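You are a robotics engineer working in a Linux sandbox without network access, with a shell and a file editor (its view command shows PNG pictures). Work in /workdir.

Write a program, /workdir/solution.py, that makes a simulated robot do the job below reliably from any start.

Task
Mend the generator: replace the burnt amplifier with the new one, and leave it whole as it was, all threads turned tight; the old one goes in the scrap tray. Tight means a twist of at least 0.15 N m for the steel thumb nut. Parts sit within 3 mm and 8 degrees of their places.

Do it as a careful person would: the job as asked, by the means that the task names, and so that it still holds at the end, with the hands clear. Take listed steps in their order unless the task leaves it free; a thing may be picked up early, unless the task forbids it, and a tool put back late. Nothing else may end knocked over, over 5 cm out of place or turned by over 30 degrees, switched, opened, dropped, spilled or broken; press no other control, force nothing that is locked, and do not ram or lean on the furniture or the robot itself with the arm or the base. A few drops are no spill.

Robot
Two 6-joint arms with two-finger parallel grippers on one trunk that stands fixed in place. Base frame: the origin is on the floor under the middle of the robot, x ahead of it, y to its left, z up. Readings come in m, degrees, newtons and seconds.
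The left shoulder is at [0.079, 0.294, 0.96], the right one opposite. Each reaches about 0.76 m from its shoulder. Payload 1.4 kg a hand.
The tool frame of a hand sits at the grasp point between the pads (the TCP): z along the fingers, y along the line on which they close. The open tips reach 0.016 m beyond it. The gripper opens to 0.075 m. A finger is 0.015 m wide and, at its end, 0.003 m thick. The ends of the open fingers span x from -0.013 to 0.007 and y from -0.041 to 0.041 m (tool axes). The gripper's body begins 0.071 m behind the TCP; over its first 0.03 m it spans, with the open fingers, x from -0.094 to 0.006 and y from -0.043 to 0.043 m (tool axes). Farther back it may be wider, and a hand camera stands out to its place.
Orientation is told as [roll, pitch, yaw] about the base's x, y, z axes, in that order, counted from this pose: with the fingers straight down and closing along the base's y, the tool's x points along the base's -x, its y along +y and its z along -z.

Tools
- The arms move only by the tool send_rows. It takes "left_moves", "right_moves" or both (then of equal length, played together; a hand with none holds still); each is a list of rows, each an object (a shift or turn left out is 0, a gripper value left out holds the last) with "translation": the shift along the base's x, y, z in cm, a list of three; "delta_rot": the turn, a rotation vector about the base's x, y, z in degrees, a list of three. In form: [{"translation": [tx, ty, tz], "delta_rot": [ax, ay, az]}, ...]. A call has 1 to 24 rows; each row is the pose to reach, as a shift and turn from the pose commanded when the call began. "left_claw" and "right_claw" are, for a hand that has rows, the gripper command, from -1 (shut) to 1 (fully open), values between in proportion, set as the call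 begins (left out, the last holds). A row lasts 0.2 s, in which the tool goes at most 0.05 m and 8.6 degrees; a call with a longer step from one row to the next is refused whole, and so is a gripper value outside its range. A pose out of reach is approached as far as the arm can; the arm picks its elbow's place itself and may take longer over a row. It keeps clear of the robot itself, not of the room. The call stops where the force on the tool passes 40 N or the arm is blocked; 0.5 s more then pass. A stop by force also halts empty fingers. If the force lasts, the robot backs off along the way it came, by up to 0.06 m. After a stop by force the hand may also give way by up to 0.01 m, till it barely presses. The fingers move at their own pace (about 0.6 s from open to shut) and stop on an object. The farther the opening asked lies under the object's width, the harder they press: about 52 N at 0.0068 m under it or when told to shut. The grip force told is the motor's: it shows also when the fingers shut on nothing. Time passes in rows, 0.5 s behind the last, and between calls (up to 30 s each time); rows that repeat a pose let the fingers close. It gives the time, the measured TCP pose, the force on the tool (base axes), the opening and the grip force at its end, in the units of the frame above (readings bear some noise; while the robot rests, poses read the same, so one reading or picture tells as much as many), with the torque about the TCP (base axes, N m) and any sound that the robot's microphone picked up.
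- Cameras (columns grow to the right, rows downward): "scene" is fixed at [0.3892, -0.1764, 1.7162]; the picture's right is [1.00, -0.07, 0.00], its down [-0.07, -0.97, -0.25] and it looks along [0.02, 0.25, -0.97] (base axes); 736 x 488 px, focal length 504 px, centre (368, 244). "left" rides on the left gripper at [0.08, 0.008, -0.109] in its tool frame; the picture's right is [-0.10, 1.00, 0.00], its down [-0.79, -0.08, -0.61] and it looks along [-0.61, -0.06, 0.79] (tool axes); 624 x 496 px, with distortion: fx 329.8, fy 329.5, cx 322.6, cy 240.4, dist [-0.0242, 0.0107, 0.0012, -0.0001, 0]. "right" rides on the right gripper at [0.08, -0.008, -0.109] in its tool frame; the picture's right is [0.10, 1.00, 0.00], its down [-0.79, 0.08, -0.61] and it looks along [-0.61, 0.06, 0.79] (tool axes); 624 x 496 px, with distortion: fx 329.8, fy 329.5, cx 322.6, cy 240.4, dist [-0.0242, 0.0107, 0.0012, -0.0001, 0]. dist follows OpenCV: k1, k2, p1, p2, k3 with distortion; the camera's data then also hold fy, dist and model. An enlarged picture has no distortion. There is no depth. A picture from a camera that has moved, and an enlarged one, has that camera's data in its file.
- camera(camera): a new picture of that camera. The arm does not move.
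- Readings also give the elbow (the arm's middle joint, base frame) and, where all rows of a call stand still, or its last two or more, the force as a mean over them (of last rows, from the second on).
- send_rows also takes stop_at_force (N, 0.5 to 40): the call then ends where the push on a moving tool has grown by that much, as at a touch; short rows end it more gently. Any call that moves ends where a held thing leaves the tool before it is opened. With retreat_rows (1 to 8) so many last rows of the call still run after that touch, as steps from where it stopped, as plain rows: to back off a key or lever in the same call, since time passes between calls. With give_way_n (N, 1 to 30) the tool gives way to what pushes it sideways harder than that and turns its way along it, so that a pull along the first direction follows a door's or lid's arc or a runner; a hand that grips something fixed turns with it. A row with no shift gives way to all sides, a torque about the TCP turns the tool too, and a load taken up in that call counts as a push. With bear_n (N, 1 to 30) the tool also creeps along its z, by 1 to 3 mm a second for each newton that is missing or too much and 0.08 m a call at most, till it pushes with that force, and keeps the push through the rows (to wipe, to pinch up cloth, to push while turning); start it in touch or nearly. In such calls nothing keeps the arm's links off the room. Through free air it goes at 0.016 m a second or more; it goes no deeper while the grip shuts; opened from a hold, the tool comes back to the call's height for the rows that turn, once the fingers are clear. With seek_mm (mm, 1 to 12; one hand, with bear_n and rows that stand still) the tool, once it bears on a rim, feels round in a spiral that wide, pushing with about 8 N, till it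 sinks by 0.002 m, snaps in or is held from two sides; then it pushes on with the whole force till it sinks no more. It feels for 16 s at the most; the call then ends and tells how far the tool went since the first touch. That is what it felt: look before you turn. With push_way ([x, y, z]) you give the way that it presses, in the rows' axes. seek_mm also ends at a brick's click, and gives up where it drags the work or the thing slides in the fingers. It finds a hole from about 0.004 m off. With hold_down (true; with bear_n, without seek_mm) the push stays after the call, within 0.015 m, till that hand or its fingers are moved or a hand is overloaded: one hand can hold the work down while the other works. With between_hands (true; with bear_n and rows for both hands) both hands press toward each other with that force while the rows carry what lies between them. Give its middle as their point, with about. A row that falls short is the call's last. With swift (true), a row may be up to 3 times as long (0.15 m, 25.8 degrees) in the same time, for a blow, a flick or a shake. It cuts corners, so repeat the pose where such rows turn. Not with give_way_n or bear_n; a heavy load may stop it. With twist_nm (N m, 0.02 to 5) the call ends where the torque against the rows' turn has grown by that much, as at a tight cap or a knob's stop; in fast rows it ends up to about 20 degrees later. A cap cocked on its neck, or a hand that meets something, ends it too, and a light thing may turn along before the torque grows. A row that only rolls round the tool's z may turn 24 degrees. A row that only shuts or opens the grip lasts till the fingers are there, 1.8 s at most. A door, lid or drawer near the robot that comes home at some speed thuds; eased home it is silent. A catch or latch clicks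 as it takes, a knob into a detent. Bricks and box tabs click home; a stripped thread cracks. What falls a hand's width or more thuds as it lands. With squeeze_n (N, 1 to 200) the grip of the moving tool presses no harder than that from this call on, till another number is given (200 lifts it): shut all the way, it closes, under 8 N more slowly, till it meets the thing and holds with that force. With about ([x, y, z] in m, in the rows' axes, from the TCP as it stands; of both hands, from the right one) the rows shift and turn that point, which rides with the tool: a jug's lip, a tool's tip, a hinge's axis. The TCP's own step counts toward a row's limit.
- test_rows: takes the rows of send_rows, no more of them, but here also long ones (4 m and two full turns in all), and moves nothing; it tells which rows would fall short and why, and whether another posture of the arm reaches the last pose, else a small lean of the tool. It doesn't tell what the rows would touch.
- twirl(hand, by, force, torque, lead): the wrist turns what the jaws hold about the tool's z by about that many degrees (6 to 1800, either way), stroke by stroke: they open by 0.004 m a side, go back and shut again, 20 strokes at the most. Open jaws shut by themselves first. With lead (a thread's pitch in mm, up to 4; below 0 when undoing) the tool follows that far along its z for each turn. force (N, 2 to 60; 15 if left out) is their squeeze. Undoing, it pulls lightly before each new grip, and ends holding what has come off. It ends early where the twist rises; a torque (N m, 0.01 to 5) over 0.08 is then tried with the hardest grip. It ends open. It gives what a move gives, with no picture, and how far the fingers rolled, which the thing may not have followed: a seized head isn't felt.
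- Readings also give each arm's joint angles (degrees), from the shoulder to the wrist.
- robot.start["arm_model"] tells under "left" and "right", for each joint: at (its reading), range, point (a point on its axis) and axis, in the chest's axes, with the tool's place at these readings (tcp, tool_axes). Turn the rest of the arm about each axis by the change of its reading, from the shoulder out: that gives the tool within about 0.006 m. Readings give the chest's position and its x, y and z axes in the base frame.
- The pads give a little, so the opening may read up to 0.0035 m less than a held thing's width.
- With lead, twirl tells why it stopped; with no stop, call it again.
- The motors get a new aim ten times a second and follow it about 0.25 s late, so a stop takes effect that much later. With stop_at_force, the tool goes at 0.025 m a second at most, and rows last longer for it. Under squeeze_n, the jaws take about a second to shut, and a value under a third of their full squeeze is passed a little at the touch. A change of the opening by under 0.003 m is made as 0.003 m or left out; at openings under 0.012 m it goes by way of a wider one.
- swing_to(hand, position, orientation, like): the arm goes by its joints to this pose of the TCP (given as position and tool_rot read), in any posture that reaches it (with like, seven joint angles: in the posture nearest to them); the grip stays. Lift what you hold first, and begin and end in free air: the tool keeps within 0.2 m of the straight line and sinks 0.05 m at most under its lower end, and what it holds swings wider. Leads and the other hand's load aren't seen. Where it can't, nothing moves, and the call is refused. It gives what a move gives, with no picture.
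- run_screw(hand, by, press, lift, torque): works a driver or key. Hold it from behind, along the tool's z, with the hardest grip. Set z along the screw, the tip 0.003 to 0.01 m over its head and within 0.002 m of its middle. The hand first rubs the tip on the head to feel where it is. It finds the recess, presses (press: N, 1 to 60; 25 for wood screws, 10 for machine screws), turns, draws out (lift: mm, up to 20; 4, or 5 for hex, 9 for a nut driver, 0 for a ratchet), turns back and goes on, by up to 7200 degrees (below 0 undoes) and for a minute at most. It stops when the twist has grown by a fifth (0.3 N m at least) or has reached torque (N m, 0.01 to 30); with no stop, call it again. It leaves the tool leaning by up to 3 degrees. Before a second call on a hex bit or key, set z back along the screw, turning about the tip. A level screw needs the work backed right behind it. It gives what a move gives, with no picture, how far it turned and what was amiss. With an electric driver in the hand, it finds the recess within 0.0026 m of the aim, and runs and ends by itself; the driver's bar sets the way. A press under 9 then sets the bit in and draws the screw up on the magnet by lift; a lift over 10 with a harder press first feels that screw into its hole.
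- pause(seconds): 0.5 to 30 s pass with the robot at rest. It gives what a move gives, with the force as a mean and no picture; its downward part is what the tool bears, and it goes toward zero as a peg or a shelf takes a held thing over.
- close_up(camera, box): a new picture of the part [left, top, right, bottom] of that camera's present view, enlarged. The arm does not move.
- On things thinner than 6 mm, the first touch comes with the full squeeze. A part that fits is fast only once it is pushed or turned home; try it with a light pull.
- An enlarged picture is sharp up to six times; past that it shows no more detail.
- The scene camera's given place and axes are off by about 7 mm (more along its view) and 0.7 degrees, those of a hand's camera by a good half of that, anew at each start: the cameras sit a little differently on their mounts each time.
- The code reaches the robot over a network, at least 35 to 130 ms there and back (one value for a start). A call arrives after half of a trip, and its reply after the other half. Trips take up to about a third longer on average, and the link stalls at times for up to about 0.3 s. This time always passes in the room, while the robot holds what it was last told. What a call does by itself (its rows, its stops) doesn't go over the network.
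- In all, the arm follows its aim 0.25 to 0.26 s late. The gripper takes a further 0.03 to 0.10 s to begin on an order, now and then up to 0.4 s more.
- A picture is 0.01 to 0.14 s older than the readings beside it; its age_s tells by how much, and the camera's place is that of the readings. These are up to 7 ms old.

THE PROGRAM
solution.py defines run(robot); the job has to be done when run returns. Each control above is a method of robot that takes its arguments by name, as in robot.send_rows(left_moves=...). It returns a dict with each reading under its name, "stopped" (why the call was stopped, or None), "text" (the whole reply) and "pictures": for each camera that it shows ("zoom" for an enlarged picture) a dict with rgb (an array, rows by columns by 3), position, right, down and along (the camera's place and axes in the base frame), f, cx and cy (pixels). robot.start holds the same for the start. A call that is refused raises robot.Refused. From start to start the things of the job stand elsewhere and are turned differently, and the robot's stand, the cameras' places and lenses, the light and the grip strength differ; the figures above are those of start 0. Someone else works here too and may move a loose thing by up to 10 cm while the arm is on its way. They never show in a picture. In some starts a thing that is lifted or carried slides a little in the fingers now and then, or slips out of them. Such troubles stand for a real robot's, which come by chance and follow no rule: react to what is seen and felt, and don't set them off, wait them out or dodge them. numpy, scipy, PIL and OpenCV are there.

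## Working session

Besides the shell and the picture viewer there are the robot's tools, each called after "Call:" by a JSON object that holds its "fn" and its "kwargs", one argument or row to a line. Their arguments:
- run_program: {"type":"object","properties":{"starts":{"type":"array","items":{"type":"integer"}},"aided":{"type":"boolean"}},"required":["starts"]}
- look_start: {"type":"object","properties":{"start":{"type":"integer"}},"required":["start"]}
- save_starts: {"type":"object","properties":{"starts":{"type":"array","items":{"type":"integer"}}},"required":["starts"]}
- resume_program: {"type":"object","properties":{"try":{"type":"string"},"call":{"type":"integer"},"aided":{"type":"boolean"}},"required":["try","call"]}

Start 0 reads:
time: 0.0
left_position: [0.3398, 0.1994, 0.9674]
left_tool_rot: [0.8, 0.7, -0.1]
left_contact_force: [0.0, -0.2, -0.5]
left_moment: [0.01, -0.02, -0.01]
left_opening: 0.0751
left_grip_force: 0.0
left_joint angles: [17.5, 15.5, 0.0, 89.9, 75.5, 90.6, 17.5]
left_elbow: [0.1471, 0.2732, 1.214]
right_position: [0.2595, -0.0853, 1.0078]
right_tool_rot: [0.3, -0.1, 0.2]
right_contact_force: [0.1, -0.9, -0.3]
right_moment: [-0.05, 0.04, -0.01]
right_opening: 0.0751
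right_grip_force: 0.1
right_joint angles: [41.4, 11.6, 0.0, 85.4, 82.7, 89.8, 41.2]
right_elbow: [0.115, -0.252, 1.2188]
chest position: [-0.0, 0.0, 0.9599]
chest axes: [[1.0, 0.0, 0.0], [0.0, 1.0, 0.0], [0.0, 0.0, 1.0]]
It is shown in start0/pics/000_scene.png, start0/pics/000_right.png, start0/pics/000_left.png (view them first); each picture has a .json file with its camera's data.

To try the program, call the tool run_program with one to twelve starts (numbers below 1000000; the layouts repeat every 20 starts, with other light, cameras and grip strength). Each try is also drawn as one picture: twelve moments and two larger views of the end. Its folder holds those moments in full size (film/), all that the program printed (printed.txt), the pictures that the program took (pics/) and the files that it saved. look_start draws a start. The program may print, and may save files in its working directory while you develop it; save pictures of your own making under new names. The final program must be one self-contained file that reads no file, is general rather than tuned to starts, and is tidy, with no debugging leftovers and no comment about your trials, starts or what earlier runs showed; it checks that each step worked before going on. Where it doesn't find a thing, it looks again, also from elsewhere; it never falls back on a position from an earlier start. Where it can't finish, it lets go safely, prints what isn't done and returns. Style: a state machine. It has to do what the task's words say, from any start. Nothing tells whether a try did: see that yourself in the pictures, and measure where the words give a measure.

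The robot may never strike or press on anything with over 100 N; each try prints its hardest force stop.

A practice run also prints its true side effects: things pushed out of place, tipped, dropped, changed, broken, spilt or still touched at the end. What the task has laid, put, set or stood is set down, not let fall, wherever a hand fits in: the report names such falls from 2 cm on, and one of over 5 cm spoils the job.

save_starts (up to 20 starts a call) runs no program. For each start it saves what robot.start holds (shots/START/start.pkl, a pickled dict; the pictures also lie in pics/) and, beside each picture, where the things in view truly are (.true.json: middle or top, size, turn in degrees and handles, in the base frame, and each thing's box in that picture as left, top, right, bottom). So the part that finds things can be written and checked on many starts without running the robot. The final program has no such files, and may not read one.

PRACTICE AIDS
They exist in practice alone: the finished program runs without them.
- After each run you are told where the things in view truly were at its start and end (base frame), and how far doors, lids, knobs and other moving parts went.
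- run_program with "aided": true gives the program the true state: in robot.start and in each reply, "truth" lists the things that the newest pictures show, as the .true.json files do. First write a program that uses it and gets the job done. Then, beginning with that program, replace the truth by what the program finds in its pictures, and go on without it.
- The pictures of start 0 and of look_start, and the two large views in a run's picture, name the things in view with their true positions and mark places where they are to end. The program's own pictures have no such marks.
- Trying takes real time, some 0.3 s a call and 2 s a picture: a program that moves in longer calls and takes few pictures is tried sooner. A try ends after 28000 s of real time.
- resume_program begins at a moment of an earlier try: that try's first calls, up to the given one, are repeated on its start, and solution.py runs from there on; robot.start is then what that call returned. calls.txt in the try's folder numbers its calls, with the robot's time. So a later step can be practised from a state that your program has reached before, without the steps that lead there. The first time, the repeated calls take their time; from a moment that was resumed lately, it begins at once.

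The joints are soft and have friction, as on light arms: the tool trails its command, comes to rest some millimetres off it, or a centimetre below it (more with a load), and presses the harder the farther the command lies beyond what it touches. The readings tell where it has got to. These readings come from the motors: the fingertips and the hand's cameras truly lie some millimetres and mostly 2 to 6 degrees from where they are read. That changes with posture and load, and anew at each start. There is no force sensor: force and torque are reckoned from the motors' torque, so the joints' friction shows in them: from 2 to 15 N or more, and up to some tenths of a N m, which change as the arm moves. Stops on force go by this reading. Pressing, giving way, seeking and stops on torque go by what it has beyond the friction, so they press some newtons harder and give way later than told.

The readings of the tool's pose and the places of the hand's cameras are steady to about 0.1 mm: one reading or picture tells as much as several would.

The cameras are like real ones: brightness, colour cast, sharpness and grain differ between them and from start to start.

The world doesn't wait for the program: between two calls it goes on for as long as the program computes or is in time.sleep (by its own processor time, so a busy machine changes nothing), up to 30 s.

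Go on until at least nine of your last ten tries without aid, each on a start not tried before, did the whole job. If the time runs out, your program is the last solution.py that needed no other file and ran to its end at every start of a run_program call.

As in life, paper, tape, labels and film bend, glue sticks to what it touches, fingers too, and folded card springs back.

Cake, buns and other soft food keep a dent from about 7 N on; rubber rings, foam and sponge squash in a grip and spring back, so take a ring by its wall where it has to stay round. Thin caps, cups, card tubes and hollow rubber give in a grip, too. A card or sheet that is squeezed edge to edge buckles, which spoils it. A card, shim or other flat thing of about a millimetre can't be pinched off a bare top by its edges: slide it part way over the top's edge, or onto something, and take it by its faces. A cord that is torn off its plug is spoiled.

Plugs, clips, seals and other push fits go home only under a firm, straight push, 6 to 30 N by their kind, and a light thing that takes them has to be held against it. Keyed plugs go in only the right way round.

```bash
cd /workdir && ls -laR . | head -50 && cat start0/pics/*.json
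```

```text
.:
total 16
drwxr-xr-x  4 agent agent 4096 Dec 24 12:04 .
drwxr-xr-x 22 root  root  4096 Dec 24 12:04 ..
drwxr-xr-x  2 agent agent 4096 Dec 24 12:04 pics
drwxr-xr-x  3 agent agent 4096 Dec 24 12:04 start0

./pics:
total 8
drwxr-xr-x 2 agent agent 4096 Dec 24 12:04 .
drwxr-xr-x 4 agent agent 4096 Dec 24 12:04 ..

./start0:
total 12
drwxr-xr-x 3 agent agent 4096 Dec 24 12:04 .
drwxr-xr-x 4 agent agent 4096 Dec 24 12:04 ..
drwxr-xr-x 2 agent agent 4096 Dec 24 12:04 pics

./start0/pics:
total 1376
drwxr-xr-x 2 agent agent   4096 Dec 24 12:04 .
drwxr-xr-x 3 agent agent   4096 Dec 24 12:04 ..
-rw-r--r-- 1 agent agent    274 Jan  1  1970 000_left.json
-rw-r--r-- 1 agent agent 415874 Jan  1  1970 000_left.png
-rw-r--r-- 1 agent agent    275 Jan  1  1970 000_right.json
-rw-r--r-- 1 agent agent 425984 Jan  1  1970 000_right.png
-rw-r--r-- 1 agent agent    198 Jan  1  1970 000_scene.json
-rw-r--r-- 1 agent agent 544538 Jan  1  1970 000_scene.png
{"position": [0.2608, 0.2058, 1.078], "right": [0.0992, 0.995, 0.0113], "down": [0.7946, -0.0861, 0.601], "along": [0.599, -0.0506, -0.7991], "f": 329.8, "cx": 322.6, "cy": 240.4, "fy": 329.5, "dist": [-0.0242, 0.0107, 0.0012, -0.0001, 0], "model": "radial", "age_s": 0.026}{"position": [0.179, -0.0942, 1.1165], "right": [-0.1007, 0.9949, 0.0034], "down": [0.7859, 0.0775, 0.6134], "along": [0.61, 0.0644, -0.7897], "f": 329.8, "cx": 322.6, "cy": 240.4, "fy": 329.5, "dist": [-0.0242, 0.0107, 0.0012, -0.0001, 0], "model": "radial", "age_s": 0.041}{"position": [0.3892, -0.1764, 1.7162], "right": [0.9977, -0.0672, 0.0], "down": [-0.0651, -0.9668, -0.2469], "along": [0.0166, 0.2464, -0.969], "f": 504.2, "cx": 368.0, "cy": 244.0, "age_s": 0.065}
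```

View /workdir/start0/pics/000_scene.png

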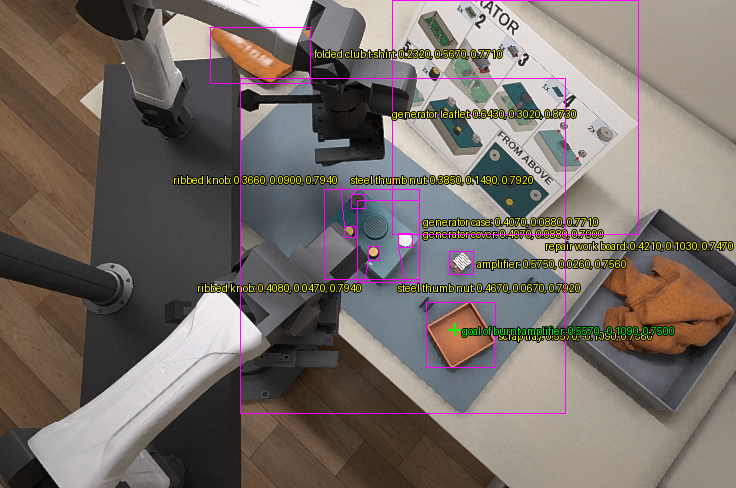

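View /workdir/start0/pics/000_right.png

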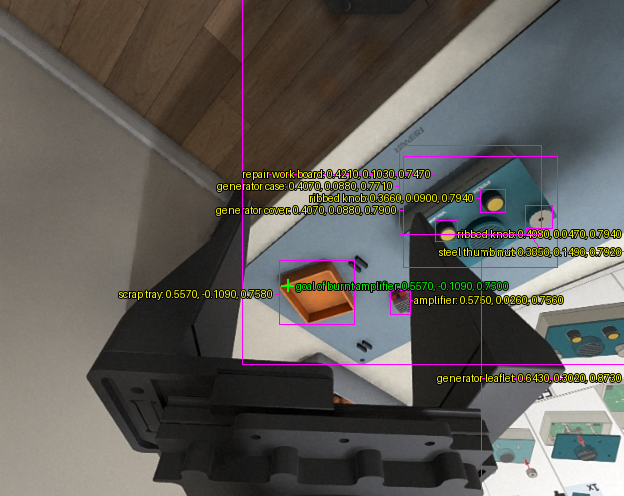

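View /workdir/start0/pics/000_left.png

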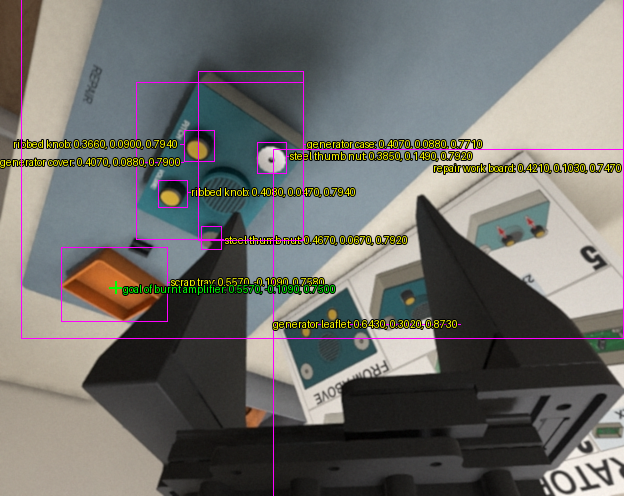

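Call:
{"fn": "save_starts", "kwargs": {
  "starts": [0,1,2,3,4,5,6,7,8,9,10,11,12,13,14,15,16,17,18,19]
}}

```text
shots/0: start.pkl, pics/000_scene.true.json, pics/000_right.true.json, pics/000_left.true.json
shots/1: start.pkl, pics/000_scene.true.json, pics/000_right.true.json, pics/000_left.true.json
shots/2: start.pkl, pics/000_scene.true.json, pics/000_right.true.json, pics/000_left.true.json
shots/3: start.pkl, pics/000_scene.true.json, pics/000_right.true.json, pics/000_left.true.json
shots/4: start.pkl, pics/000_scene.true.json, pics/000_right.true.json, pics/000_left.true.json
shots/5: start.pkl, pics/000_scene.true.json, pics/000_right.true.json, pics/000_left.true.json
shots/6: start.pkl, pics/000_scene.true.json, pics/000_right.true.json, pics/000_left.true.json
shots/7: start.pkl, pics/000_scene.true.json, pics/000_right.true.json, pics/000_left.true.json
shots/8: start.pkl, pics/000_scene.true.json, pics/000_right.true.json, pics/000_left.true.json
shots/9: start.pkl, pics/000_scene.true.json, pics/000_right.true.json, pics/000_left.true.json
shots/10: start.pkl, pics/000_scene.true.json, pics/000_right.true.json, pics/000_left.true.json
shots/11: start.pkl, pics/000_scene.true.json, pics/000_right.true.json, pics/000_left.true.json
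shots/12: start.pkl, pics/000_scene.true.json, pics/000_right.true.json, pics/000_left.true.json
shots/13: start.pkl, pics/000_scene.true.json, pics/000_right.true.json, pics/000_left.true.json
shots/14: start.pkl, pics/000_scene.true.json, pics/000_right.true.json, pics/000_left.true.json
shots/15: start.pkl, pics/000_scene.true.json, pics/000_right.true.json, pics/000_left.true.json
shots/16: start.pkl, pics/000_scene.true.json, pics/000_right.true.json, pics/000_left.true.json
shots/17: start.pkl, pics/000_scene.true.json, pics/000_right.true.json, pics/000_left.true.json
shots/18: start.pkl, pics/000_scene.true.json, pics/000_right.true.json, pics/000_left.true.json
shots/19: start.pkl, pics/000_scene.true.json, pics/000_right.true.json, pics/000_left.true.json
```

```bash
cd /workdir && ls -R shots | head -40; nproc; free -g; python3 -c "import cv2, scipy, numpy, sys; print(cv2.__version__, scipy.__version__, numpy.__version__, sys.version)"; pip list 2>/dev/null
```

```text
shots:
0
1
10
11
12
13
14
15
16
17
18
19
2
3
4
5
6
7
8
9

shots/0:
pics
start.pkl

shots/0/pics:
000_left.json
000_left.png
000_left.true.json
000_right.json
000_right.png
000_right.true.json
000_scene.json
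000_scene.png
000_scene.true.json

shots/1:
pics
start.pkl
2
               total        used        free      shared  buff/cache   available
Mem:               3           0           3           0           0           3
Swap:              0           0           0
4.12.0 1.16.1 2.3.5 3.13.15 (main, Aug  5 2026, 12:25:43) [GCC 15.3.0]
```

```bash
cd /workdir && cat shots/0/pics/000_scene.true.json; echo; python3 -c "
import pickle
d=pickle.load(open('shots/0/start.pkl','rb'))
for k,v in d.items():
    if k=='pictures':
        for c,p in v.items():
            print(c,{a:(b.shape if hasattr(b,'shape') else b) for a,b in p.items()})
    else: print(k,':',v)
"
```

```text
{"time_s": 0.0, "things": [{"name": "generator cover", "centre": [0.407, 0.088, 0.79], "size": [0.15, 0.104, 0.017], "yaw": -45.0, "tilt": 0, "foot_top_z": [0.782, 0.799], "box": [324, 189, 419, 279]}, {"name": "amplifier", "centre": [0.575, 0.026, 0.756], "size": [0.04, 0.026, 0.021], "yaw": -145.0, "tilt": 0, "foot_top_z": [0.746, 0.767], "box": [449, 251, 473, 274]}, {"name": "steel thumb nut", "centre": [0.385, 0.149, 0.792], "size": [0.025, 0.025, 0.014], "yaw": -45.0, "tilt": 0, "foot_top_z": [0.785, 0.799], "box": [351, 194, 365, 208]}, {"name": "steel thumb nut", "centre": [0.467, 0.067, 0.792], "size": [0.025, 0.025, 0.014], "yaw": -45.0, "tilt": 0, "foot_top_z": [0.785, 0.799], "box": [398, 233, 412, 247]}, {"name": "ribbed knob", "centre": [0.366, 0.09, 0.794], "size": [0.022, 0.022, 0.016], "yaw": -45.0, "tilt": 0, "foot_top_z": [0.786, 0.802], "box": [344, 226, 355, 237]}, {"name": "ribbed knob", "centre": [0.408, 0.047, 0.794], "size": [0.022, 0.022, 0.016], "yaw": -45.0, "tilt": 0, "foot_top_z": [0.786, 0.802], "box": [368, 246, 379, 260]}, {"name": "scrap tray", "top": [0.557, -0.109,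 0.75], "size": [0.088, 0.078], "yaw": -154.0}, {"name": "generator case", "centre": [0.407, 0.088, 0.771], "size": [0.15, 0.104, 0.051], "yaw": -45.0, "tilt": 0, "foot_top_z": [0.746, 0.797], "box": [357, 200, 419, 282]}, {"name": "repair work board", "centre": [0.421, 0.103, 0.747], "size": [0.68, 0.32, 0.014], "yaw": -45.0, "tilt": 0, "foot_top_z": [0.74, 0.754], "box": [240, 78, 565, 413]}, {"name": "generator leaflet", "centre": [0.643, 0.302, 0.873], "size": [0.42, 0.193, 0.265], "yaw": -52.0, "tilt": 0, "foot_top_z": [0.74, 1.005], "box": [392, 0, 638, 234]}, {"name": "scrap tray", "centre": [0.557, -0.109, 0.758], "size": [0.096, 0.086, 0.024], "yaw": 26.0, "tilt": 0, "foot_top_z": [0.746, 0.77], "box": [426, 302, 495, 367]}, {"name": "folded club t-shirt", "centre": [0.232, 0.567, 0.771], "size": [0.215, 0.244, 0.021], "yaw": -44.0, "tilt": 0, "foot_top_z": [0.761, 0.781], "box": [210, 27, 310, 83]}]}
stopped : None
text : time: 0.0
left_position: [0.3398, 0.1994, 0.9674]
left_tool_rot: [0.8, 0.7, -0.1]
left_contact_force: [0.0, -0.2, -0.5]
left_moment: [0.01, -0.02, -0.01]
left_opening: 0.0751
left_grip_force: 0.0
left_joint angles: [17.5, 15.5, 0.0, 89.9, 75.5, 90.6, 17.5]
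left_elbow: [0.1471, 0.2732, 1.214]
right_position: [0.2595, -0.0853, 1.0078]
right_tool_rot: [0.3, -0.1, 0.2]
right_contact_force: [0.1, -0.9, -0.3]
right_moment: [-0.05, 0.04, -0.01]
right_opening: 0.0751
right_grip_force: 0.1
right_joint angles: [41.4, 11.6, 0.0, 85.4, 82.7, 89.8, 41.2]
right_elbow: [0.115, -0.252, 1.2188]
chest position: [-0.0, 0.0, 0.9599]
chest axes: [[1.0, 0.0, 0.0], [0.0, 1.0, 0.0], [0.0, 0.0, 1.0]]
time : 0.0
left_position : [0.3398, 0.1994, 0.9674]
left_tool_rot : [0.8, 0.7, -0.1]
left_contact_force : [0.0, -0.2, -0.5]
left_moment : [0.01, -0.02, -0.01]
left_opening : 0.0751
left_grip_force : 0.0
left_joint angles : [17.5, 15.5, 0.0, 89.9, 75.5, 90.6, 17.5]
left_elbow : [0.1471, 0.2732, 1.214]
right_position : [0.2595, -0.0853, 1.0078]
right_tool_rot : [0.3, -0.1, 0.2]
right_contact_force : [0.1, -0.9, -0.3]
right_moment : [-0.05, 0.04, -0.01]
right_opening : 0.0751
right_grip_force : 0.1
right_joint angles : [41.4, 11.6, 0.0, 85.4, 82.7, 89.8, 41.2]
right_elbow : [0.115, -0.252, 1.2188]
chest position : [-0.0, 0.0, 0.9599]
chest axes : [[1.0, 0.0, 0.0], [0.0, 1.0, 0.0], [0.0, 0.0, 1.0]]
scene {'position': (3,), 'right': (3,), 'down': (3,), 'along': (3,), 'f': 504.2, 'cx': 368.0, 'cy': 244.0, 'age_s': 0.065, 'rgb': (488, 736, 3)}
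right {'position': (3,), 'right': (3,), 'down': (3,), 'along': (3,), 'f': 329.8, 'cx': 322.6, 'cy': 240.4, 'fy': 329.5, 'dist': (5,), 'model': 'radial', 'age_s': 0.041, 'rgb': (496, 624, 3)}
left {'position': (3,), 'right': (3,), 'down': (3,), 'along': (3,), 'f': 329.8, 'cx': 322.6, 'cy': 240.4, 'fy': 329.5, 'dist': (5,), 'model': 'radial', 'age_s': 0.026, 'rgb': (496, 624, 3)}
arm_model : {'left': {'at': [17.54, 15.54, 0.0, 89.87, 75.53, 90.57, 17.45], 'range': [[-148.0, 173.0], [-88.0, 118.0], [0.0, 0.0], [2.0, 175.0], [-88.0, 88.0], [2.0, 178.0], [-118.0, 118.0]], 'point': [[0.06, 0.3, -0.0409], [0.0791, 0.2939, 0.0], [0.0791, 0.2939, 0.0], [0.1465, 0.2726, 0.2543], [0.3869, 0.1966, 0.2471], [0.4234, 0.1851, 0.1724], [0.3853, 0.1975, 0.1378]], 'axis': [[0.0, 0.0, -1.0], [0.3015, 0.9535, 0.0], [0.0, 0.0, 0.0], [0.3015, 0.9535, 0.0], [0.3015, 0.9535, 0.0], [0.9534, -0.3014, -0.0164], [0.0126, -0.0143, 0.9998]], 'slides': [False, False, False, False, False, False, False], 'tcp': [0.3397, 0.1995, 0.0074], 'tool_axes': [[-0.9999, 0.0016, 0.0127], [0.0017, 0.9999, 0.0143], [-0.0126, 0.0143, -0.9998]]}, 'right': {'at': [41.39, 11.6, 0.0, 85.44, 82.69, 89.81, 41.19], 'range': [[-148.0, 173.0], [-88.0, 118.0], [0.0, 0.0], [2.0, 175.0], [-88.0, 88.0], [2.0, 178.0], [-118.0, 118.0]], 'point': [[0.06, -0.3, -0.0409], [0.075, -0.2868, 0.0], [0.075, -0.2868, 0.0], [0.1148, -0.2517, 0.2586], [0.3028, -0.086, 0.2881], [0.3327, -0.0597, 0.2143], [0.3031, -0.0856, 0.1788]], 'axis': [[0.0, 0.0, 1.0], [-0.6612, 0.7502, 0.0], [0.0, 0.0, 0.0], [-0.6612, 0.7502, 0.0], [-0.6612, 0.7502, 0.0], [-0.7502, -0.6612, -0.0046], [0.0013, 0.0055, -1.0]], 'slides': [False, False, False, False, False, False, False], 'tcp': [0.2593, -0.0851, 0.0478], 'tool_axes': [[-1.0, -0.0034, -0.0013], [-0.0035, 1.0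, 0.0055], [0.0013, 0.0055, -1.0]]}}
```

```bash
cd /workdir && mkdir -p view && python3 -c "
import cv2, numpy as np
for g in range(4):
    ims=[cv2.imread(f'shots/{i}/pics/000_scene.png') for i in range(g*6,min(20,g*6+6))]
    for k,im in enumerate(ims): cv2.putText(im,str(g*6+k),(10,30),0,1,(0,0,255),2)
    while len(ims)<6: ims.append(np.zeros_like(ims[0]))
    cv2.imwrite(f'view/scenes{g}.png',np.vstack([np.hstack(ims[0:2]),np.hstack(ims[2:4]),np.hstack(ims[4:6])]))
"
```

```text
(no output)
```

View /workdir/view/scenes0.png

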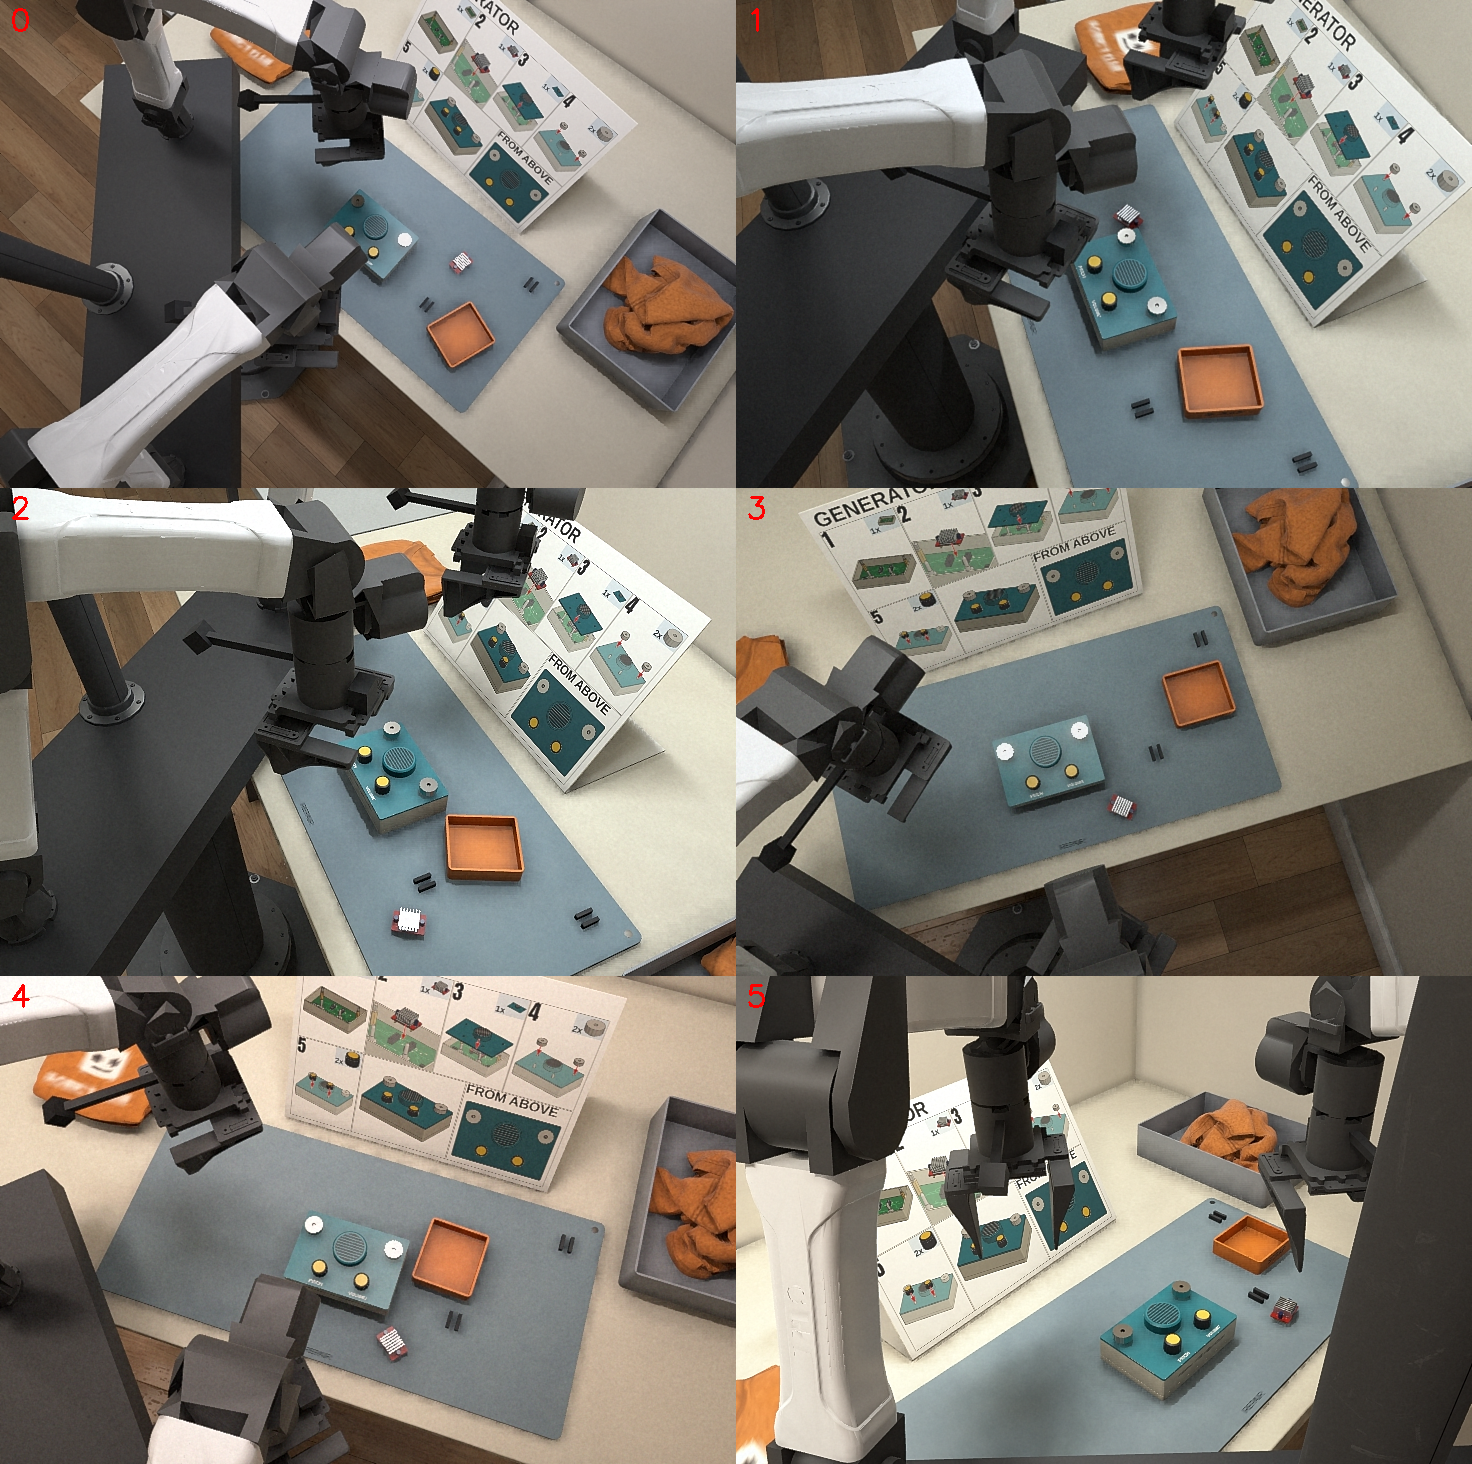

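View /workdir/view/scenes1.png

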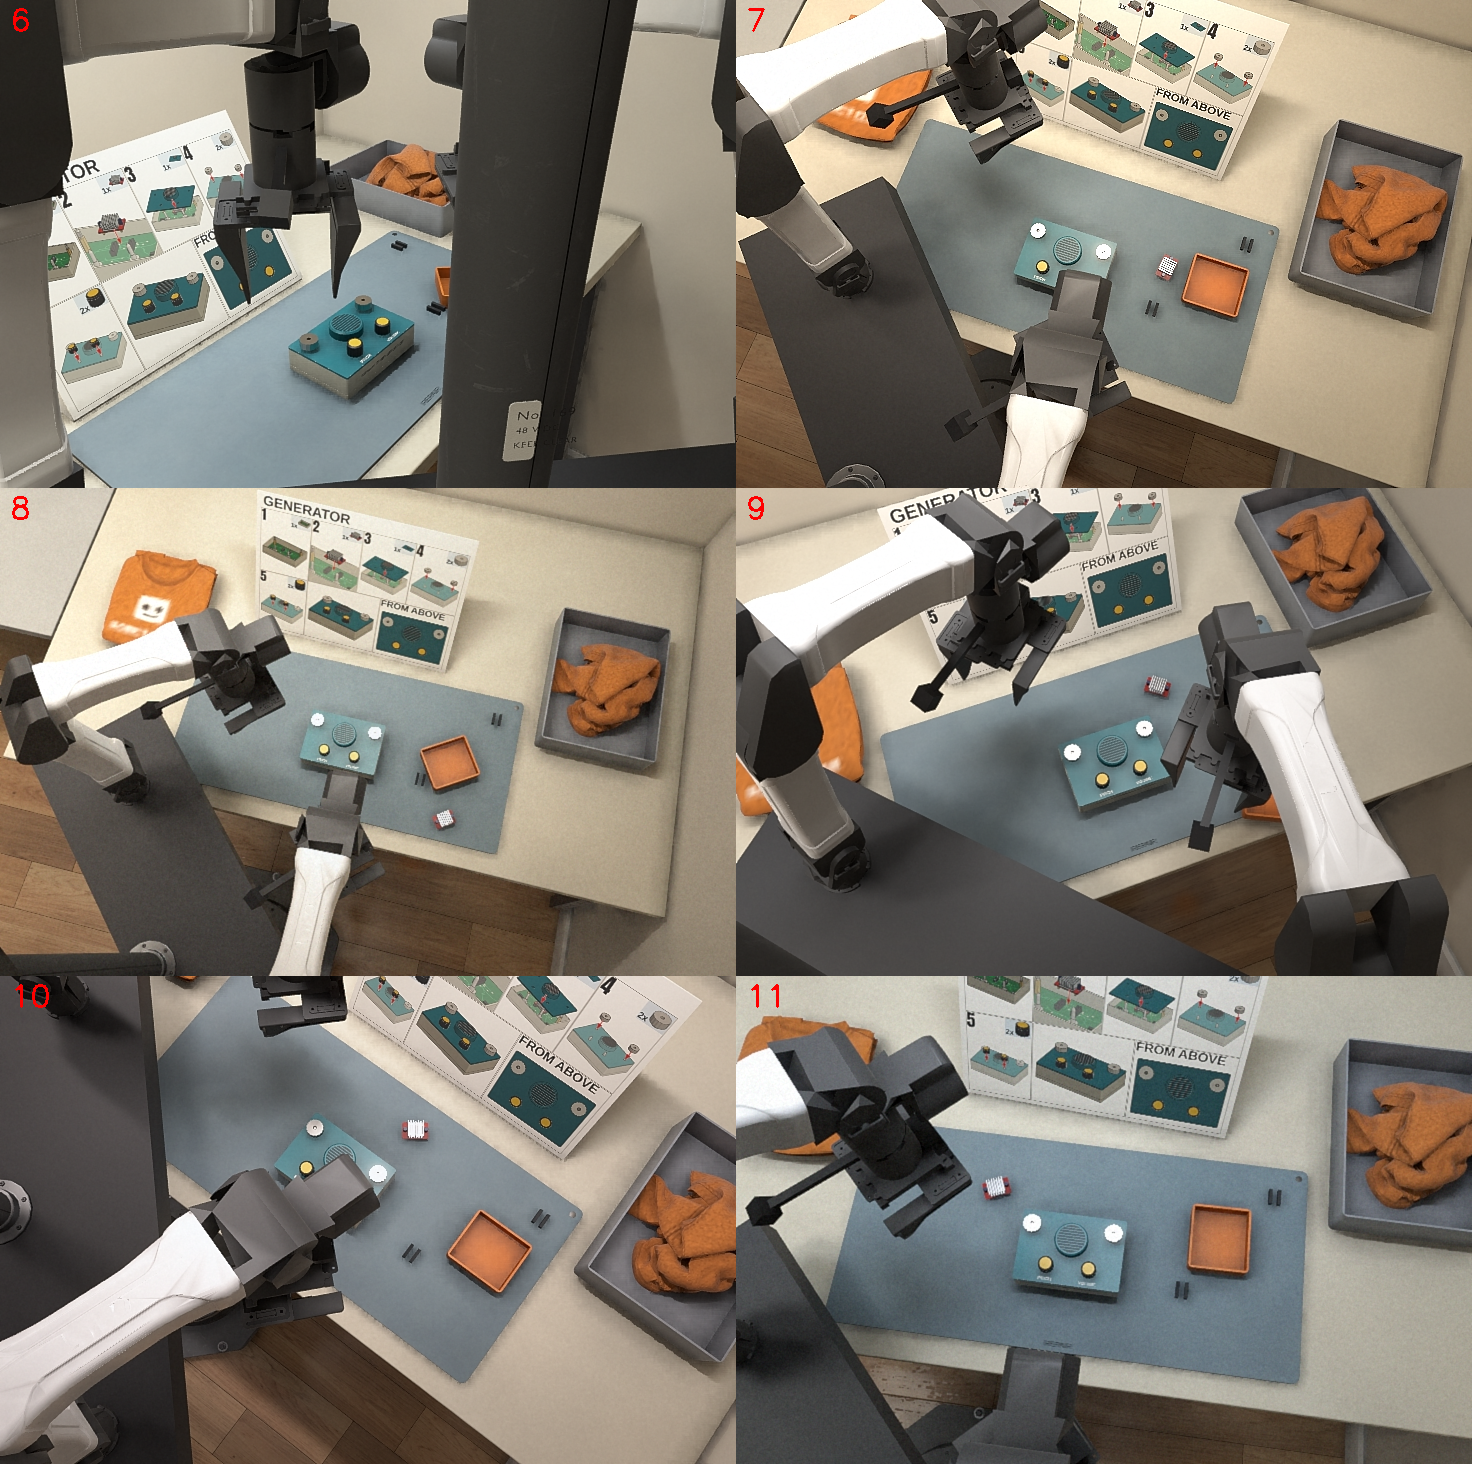

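View /workdir/view/scenes2.png

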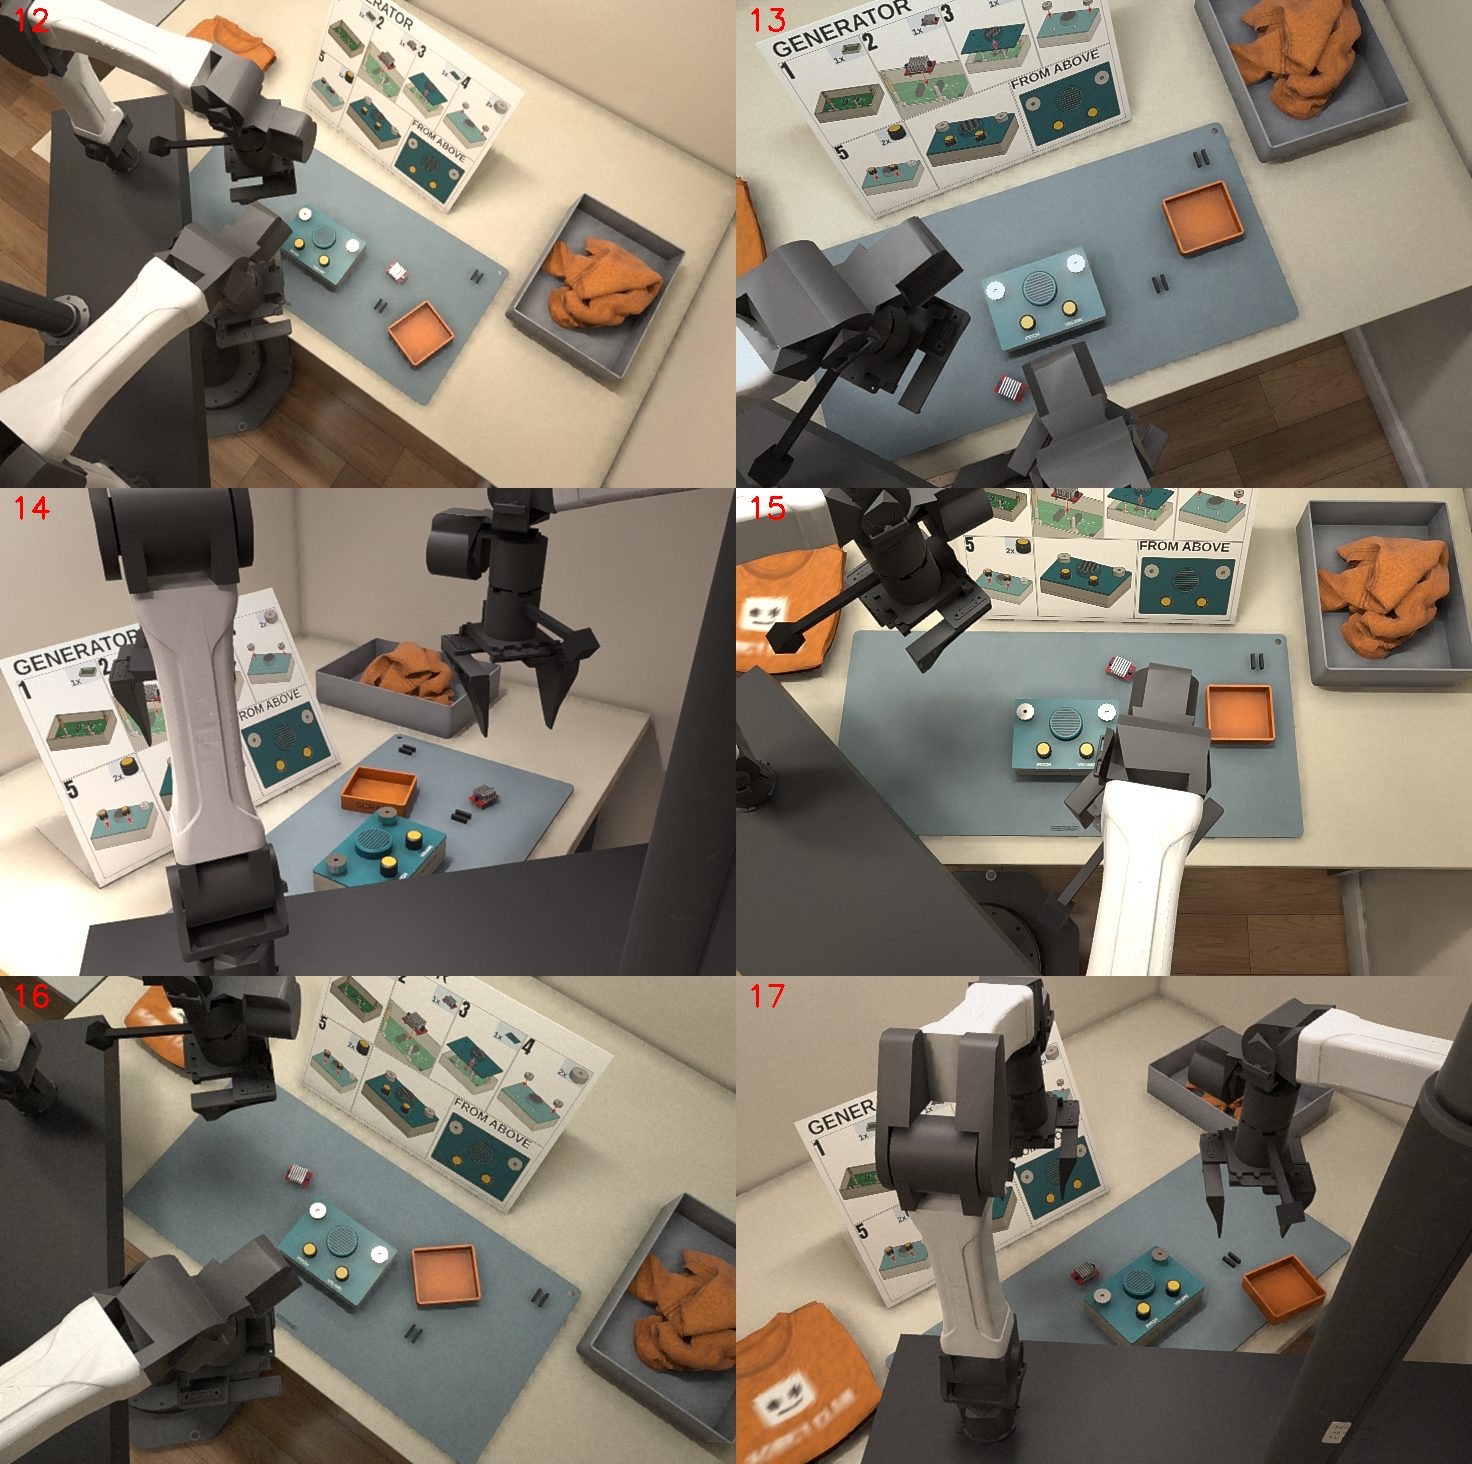

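```bash
cd /workdir && python3 -c "
import json,pickle,numpy as np
np.set_printoptions(precision=3,suppress=True,linewidth=200)
for i in range(20):
    T={}
    for c in ['scene','left','right']:
        for t in json.load(open(f'shots/{i}/pics/000_{c}.true.json'))['things']:
            if 'centre' in t: T[(t['name'],tuple(t['centre']))]=t
    d=pickle.load(open(f'shots/{i}/start.pkl','rb'))
    s=f'{i:2d} '
    for n in ['generator case','amplifier','scrap tray','repair work board','generator leaflet']:
        for (k,c),t in T.items():
            if k==n: s+=f\"{n.split()[-1][:5]} {c[0]:.3f},{c[1]:.3f},{c[2]:.3f} y{t['yaw']:.0f} | \"
    print(s)
    print('      L',d['left_position'],d['left_tool_rot'],'R',d['right_position'],d['right_tool_rot'],'chest',d['chest position'],'cam',d['pictures']['scene']['position'],d['pictures']['scene']['f'], set(k for k,c in T)-{'generator case','amplifier','scrap tray','repair work board','generator leaflet','ribbed knob','steel thumb nut','generator cover'})
"
```

```text
 0 case 0.407,0.088,0.771 y-45 | ampli 0.575,0.026,0.756 y-145 | tray 0.557,-0.109,0.758 y26 | board 0.421,0.103,0.747 y-45 | leafl 0.643,0.302,0.873 y-52 | 
      L [0.3398, 0.1994, 0.9674] [0.8, 0.7, -0.1] R [0.2595, -0.0853, 1.0078] [0.3, -0.1, 0.2] chest [-0.0, 0.0, 0.9599] cam [ 0.389 -0.176  1.716] 504.2 {'folded club t-shirt'}
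 1 case 0.371,0.124,0.771 y-45 | ampli 0.327,0.243,0.756 y-16 | tray 0.540,0.059,0.758 y30 | board 0.385,0.138,0.747 y-45 | leafl 0.530,0.404,0.873 y-40 | 
      L [0.3246, 0.2941, 0.9962] [-0.5, 0.8, 0.0] R [0.275, -0.0066, 0.9683] [0.3, -0.7, 0.2] chest [-0.0001, 0.0002, 0.96] cam [ 0.549 -0.319  1.562] 670.4 {'folded club t-shirt'}
 2 case 0.336,0.088,0.771 y-45 | ampli 0.431,-0.111,0.756 y12 | tray 0.488,0.024,0.758 y-161 | board 0.350,0.103,0.747 y-45 | leafl 0.487,0.379,0.873 y-43 | 
      L [0.36, 0.2742, 0.9669] [0.1, 0.0, 0.0] R [0.2686, -0.055, 0.9683] [0.0, -0.5, 0.2] chest [0.0, -0.0001, 0.9601] cam [ 0.508 -0.471  1.494] 647.9 {'folded club t-shirt'}
 3 case 0.477,0.159,0.771 y-45 | ampli 0.472,0.028,0.756 y95 | board 0.491,0.173,0.747 y-45 | leafl 0.704,0.376,0.873 y-40 | 
      L [0.3261, 0.2881, 0.967] [0.3, -0.6, 0.0] R [0.2696, -0.0334, 0.968] [0.3, 0.3, 0.4] chest [0.0001, 0.0001, 0.9601] cam [0.404 0.015 1.688] 602.3 {'folded club t-shirt'}
 4 case 0.477,0.159,0.771 y-45 | ampli 0.482,0.032,0.756 y95 | tray 0.611,0.100,0.758 y43 | board 0.491,0.173,0.747 y-45 | leafl 0.714,0.346,0.873 y-45 | 
      L [0.3442, 0.323, 0.9678] [0.2, 0.0, -0.8] R [0.2735, -0.019, 0.9678] [-0.1, -0.5, 0.2] chest [0.0, -0.0003, 0.9599] cam [ 0.363 -0.113  1.668] 670.4 {'folded club t-shirt'}
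 5 case 0.407,0.018,0.771 y-45 | ampli 0.464,-0.147,0.756 y-36 | tray 0.615,-0.134,0.758 y-45 | board 0.421,0.032,0.747 y-45 | leafl 0.619,0.282,0.873 y-41 | 
      L [0.3438, 0.1912, 0.9683] [-0.6, 0.0, -0.2] R [0.3086, -0.1269, 0.9681] [0.7, -0.3, 0.3] chest [0.0003, 0.0001, 0.9598] cam [-0.224  0.108  1.374] 670.4 {'folded club t-shirt'}
 6 case 0.477,0.018,0.771 y-45 | ampli 0.474,-0.141,0.756 y-130 | tray 0.615,-0.181,0.758 y86 | board 0.491,0.032,0.747 y-45 | leafl 0.614,0.296,0.873 y-44 | 
      L [0.2556, 0.0923, 1.014] [-0.7, 0.1, -0.2] R [0.3087, -0.1246, 1.0076] [0.5, 0.1, 0.3] chest [-0.0001, 0.0001, 0.9602] cam [-0.252  0.087  1.346] 670.4 set()
 7 case 0.371,0.194,0.771 y-45 | ampli 0.523,0.108,0.756 y36 | tray 0.580,0.042,0.758 y-45 | board 0.385,0.209,0.747 y-45 | leafl 0.617,0.428,0.873 y-48 | 
      L [0.3201, 0.3782, 0.9674] [-0.5, -0.3, -0.7] R [0.2732, 0.0148, 0.9683] [-0.1, -0.5, 0.4] chest [0.0001, 0.0002, 0.96] cam [ 0.333 -0.017  1.72 ] 567.6 {'folded club t-shirt'}
 8 case 0.442,0.194,0.771 y-45 | ampli 0.533,-0.035,0.756 y170 | tray 0.603,0.053,0.758 y167 | board 0.456,0.209,0.747 y-45 | leafl 0.632,0.443,0.873 y-47 | 
      L [0.2759, 0.2833, 0.9951] [0.5, 0.2, 0.0] R [0.2709, -0.019, 0.9683] [0.6, 0.3, 0.3] chest [-0.0, 0.0001, 0.9601] cam [ 0.288 -0.16   2.038] 670.4 {'folded club t-shirt'}
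 9 case 0.371,0.053,0.771 y-45 | ampli 0.526,0.048,0.756 y97 | tray 0.440,-0.181,0.758 y-161 | board 0.385,0.067,0.747 y-45 | leafl 0.602,0.287,0.873 y-44 | 
      L [0.3347, 0.211, 0.968] [-0.1, -0.3, 0.0] R [0.321, -0.0878, 0.9683] [0.6, 0.1, 0.2] chest [0.0, 0.0001, 0.96] cam [ 0.071 -0.077  1.706] 642.5 {'folded club t-shirt'}
10 case 0.407,0.018,0.771 y-45 | ampli 0.537,0.067,0.756 y171 | tray 0.615,-0.134,0.758 y-45 | board 0.421,0.032,0.747 y-45 | leafl 0.677,0.208,0.873 y-45 | 
      L [0.3496, 0.1847, 0.9685] [-0.8, -0.4, -0.1] R [0.3023, -0.1395, 0.995] [0.6, -0.1, 0.2] chest [-0.0001, -0.0002, 0.9599] cam [ 0.415 -0.224  1.684] 631.7 {'folded club t-shirt'}
11 case 0.477,0.159,0.771 y-45 | ampli 0.450,0.311,0.756 y-22 | board 0.491,0.173,0.747 y-45 | leafl 0.714,0.388,0.873 y-49 | 
      L [0.3171, 0.286, 0.9663] [0.0, 0.1, -0.6] R [0.2656, -0.0601, 1.0104] [-0.7, 0.2, 0.3] chest [-0.0, 0.0, 0.9599] cam [ 0.376 -0.065  1.696] 664.2 {'folded club t-shirt'}
12 case 0.407,0.088,0.771 y-45 | ampli 0.547,0.011,0.756 y-57 | tray 0.566,-0.117,0.758 y-155 | board 0.421,0.103,0.747 y-45 | leafl 0.619,0.343,0.873 y-51 | 
      L [0.2981, 0.1529, 0.968] [0.2, -0.4, -0.2] R [0.2659, -0.0656, 0.9674] [-0.1, -0.3, 0.2] chest [0.0001, 0.0, 0.96] cam [ 0.439 -0.248  1.714] 496.2 set()
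13 case 0.442,0.124,0.771 y-45 | ampli 0.313,0.110,0.756 y93 | tray 0.651,-0.028,0.758 y-45 | board 0.456,0.138,0.747 y-45 | 
      L [0.274, 0.1937, 1.0212] [0.2, -0.4, -0.1] R [0.268, -0.0235, 0.9681] [-0.5, 1.0, 0.5] chest [0.0001, -0.0, 0.96] cam [ 0.352 -0.009  1.703] 670.4 set()
14 case 0.301,0.124,0.771 y-45 | ampli 0.430,-0.061,0.756 y115 | tray 0.472,0.087,0.758 y-119 | board 0.315,0.138,0.747 y-45 | leafl 0.553,0.350,0.873 y-56 | 
      L [0.3284, 0.3389, 0.968] [0.3, 1.2, -0.8] R [0.2729, -0.0254, 0.9674] [-0.2, -0.4, 0.1] chest [0.0, 0.0, 0.9599] cam [-0.351  0.28   1.309] 670.4 {'folded club t-shirt'}
15 case 0.407,0.088,0.771 y-45 | ampli 0.543,0.113,0.756 y109 | tray 0.615,-0.064,0.758 y-45 | board 0.421,0.103,0.747 y-45 | leafl 0.652,0.261,0.873 y-46 | 
      L [0.3119, 0.2444, 0.9883] [0.5, -0.3, 0.0] R [0.3232, -0.089, 0.9676] [-0.2, -0.6, 0.3] chest [0.0002, 0.0001, 0.96] cam [ 0.249 -0.15   1.654] 634.6 {'folded club t-shirt'}
16 case 0.477,0.018,0.771 y-45 | ampli 0.431,0.157,0.756 y-30 | tray 0.635,-0.041,0.758 y176 | board 0.491,0.032,0.747 y-45 | leafl 0.668,0.260,0.873 y-44 | 
      L [0.3382, 0.2065, 0.9678] [0.4, -0.3, -0.1] R [0.3124, -0.1285, 0.9725] [0.6, -1.4, 0.3] chest [-0.0001, 0.0, 0.9599] cam [ 0.483 -0.226  1.664] 595.6 {'folded club t-shirt'}
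17 case 0.301,0.124,0.771 y-45 | ampli 0.351,0.216,0.756 y-50 | tray 0.337,-0.087,0.758 y-61 | board 0.315,0.138,0.747 y-45 | leafl 0.483,0.409,0.873 y-50 | 
      L [0.3206, 0.2795, 0.9675] [-0.5, -0.1, -0.2] R [0.2746, -0.0005, 0.9675] [0.0, -0.5, 0.3] chest [-0.0001, 0.0001, 0.96] cam [-0.283  0.142  1.588] 670.4 {'folded club t-shirt'}
18 case 0.407,0.088,0.771 y-45 | ampli 0.506,0.140,0.756 y-153 | tray 0.615,-0.064,0.758 y-45 | board 0.421,0.103,0.747 y-45 | leafl 0.661,0.303,0.873 y-48 | 
      L [0.2789, 0.1845, 1.0039] [-0.2, -0.3, 0.0] R [0.2713, -0.0436, 0.9678] [0.3, -0.7, 0.2] chest [0.0001, 0.0001, 0.9599] cam [0.255 0.033 1.703] 619.8 {'folded club t-shirt'}
19 case 0.407,0.088,0.771 y-45 | ampli 0.266,0.081,0.756 y150 | tray 0.615,-0.064,0.758 y-45 | board 0.421,0.103,0.747 y-45 | leafl 0.626,0.329,0.873 y-54 | 
      L [0.3278, 0.2162, 0.968] [-0.5, 0.4, -0.2] R [0.2696, -0.035, 0.9688] [1.1, 0.2, 0.2] chest [0.0003, 0.0001, 0.9599] cam [ 0.391 -0.297  1.683] 670.4 {'folded club t-shirt'}
```

```bash
cd /workdir && cat > solution.py <<'EOF'
import numpy as np, cv2
def run(robot):
    for name,box in [('a',[20,0,220,135]),('b',[180,0,400,140]),('c',[70,100,290,230]),('d',[235,235,385,365]),('e',[245,360,305,410]),('f',[400,140,520,300])]:
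        r=robot.close_up(camera='scene',box=box)
        p=r['pictures']['zoom']
        print({k:(v.shape if k=='rgb' else v) for k,v in p.items()})
        print(r['text'])
EOF
```

```text
(no output)
```

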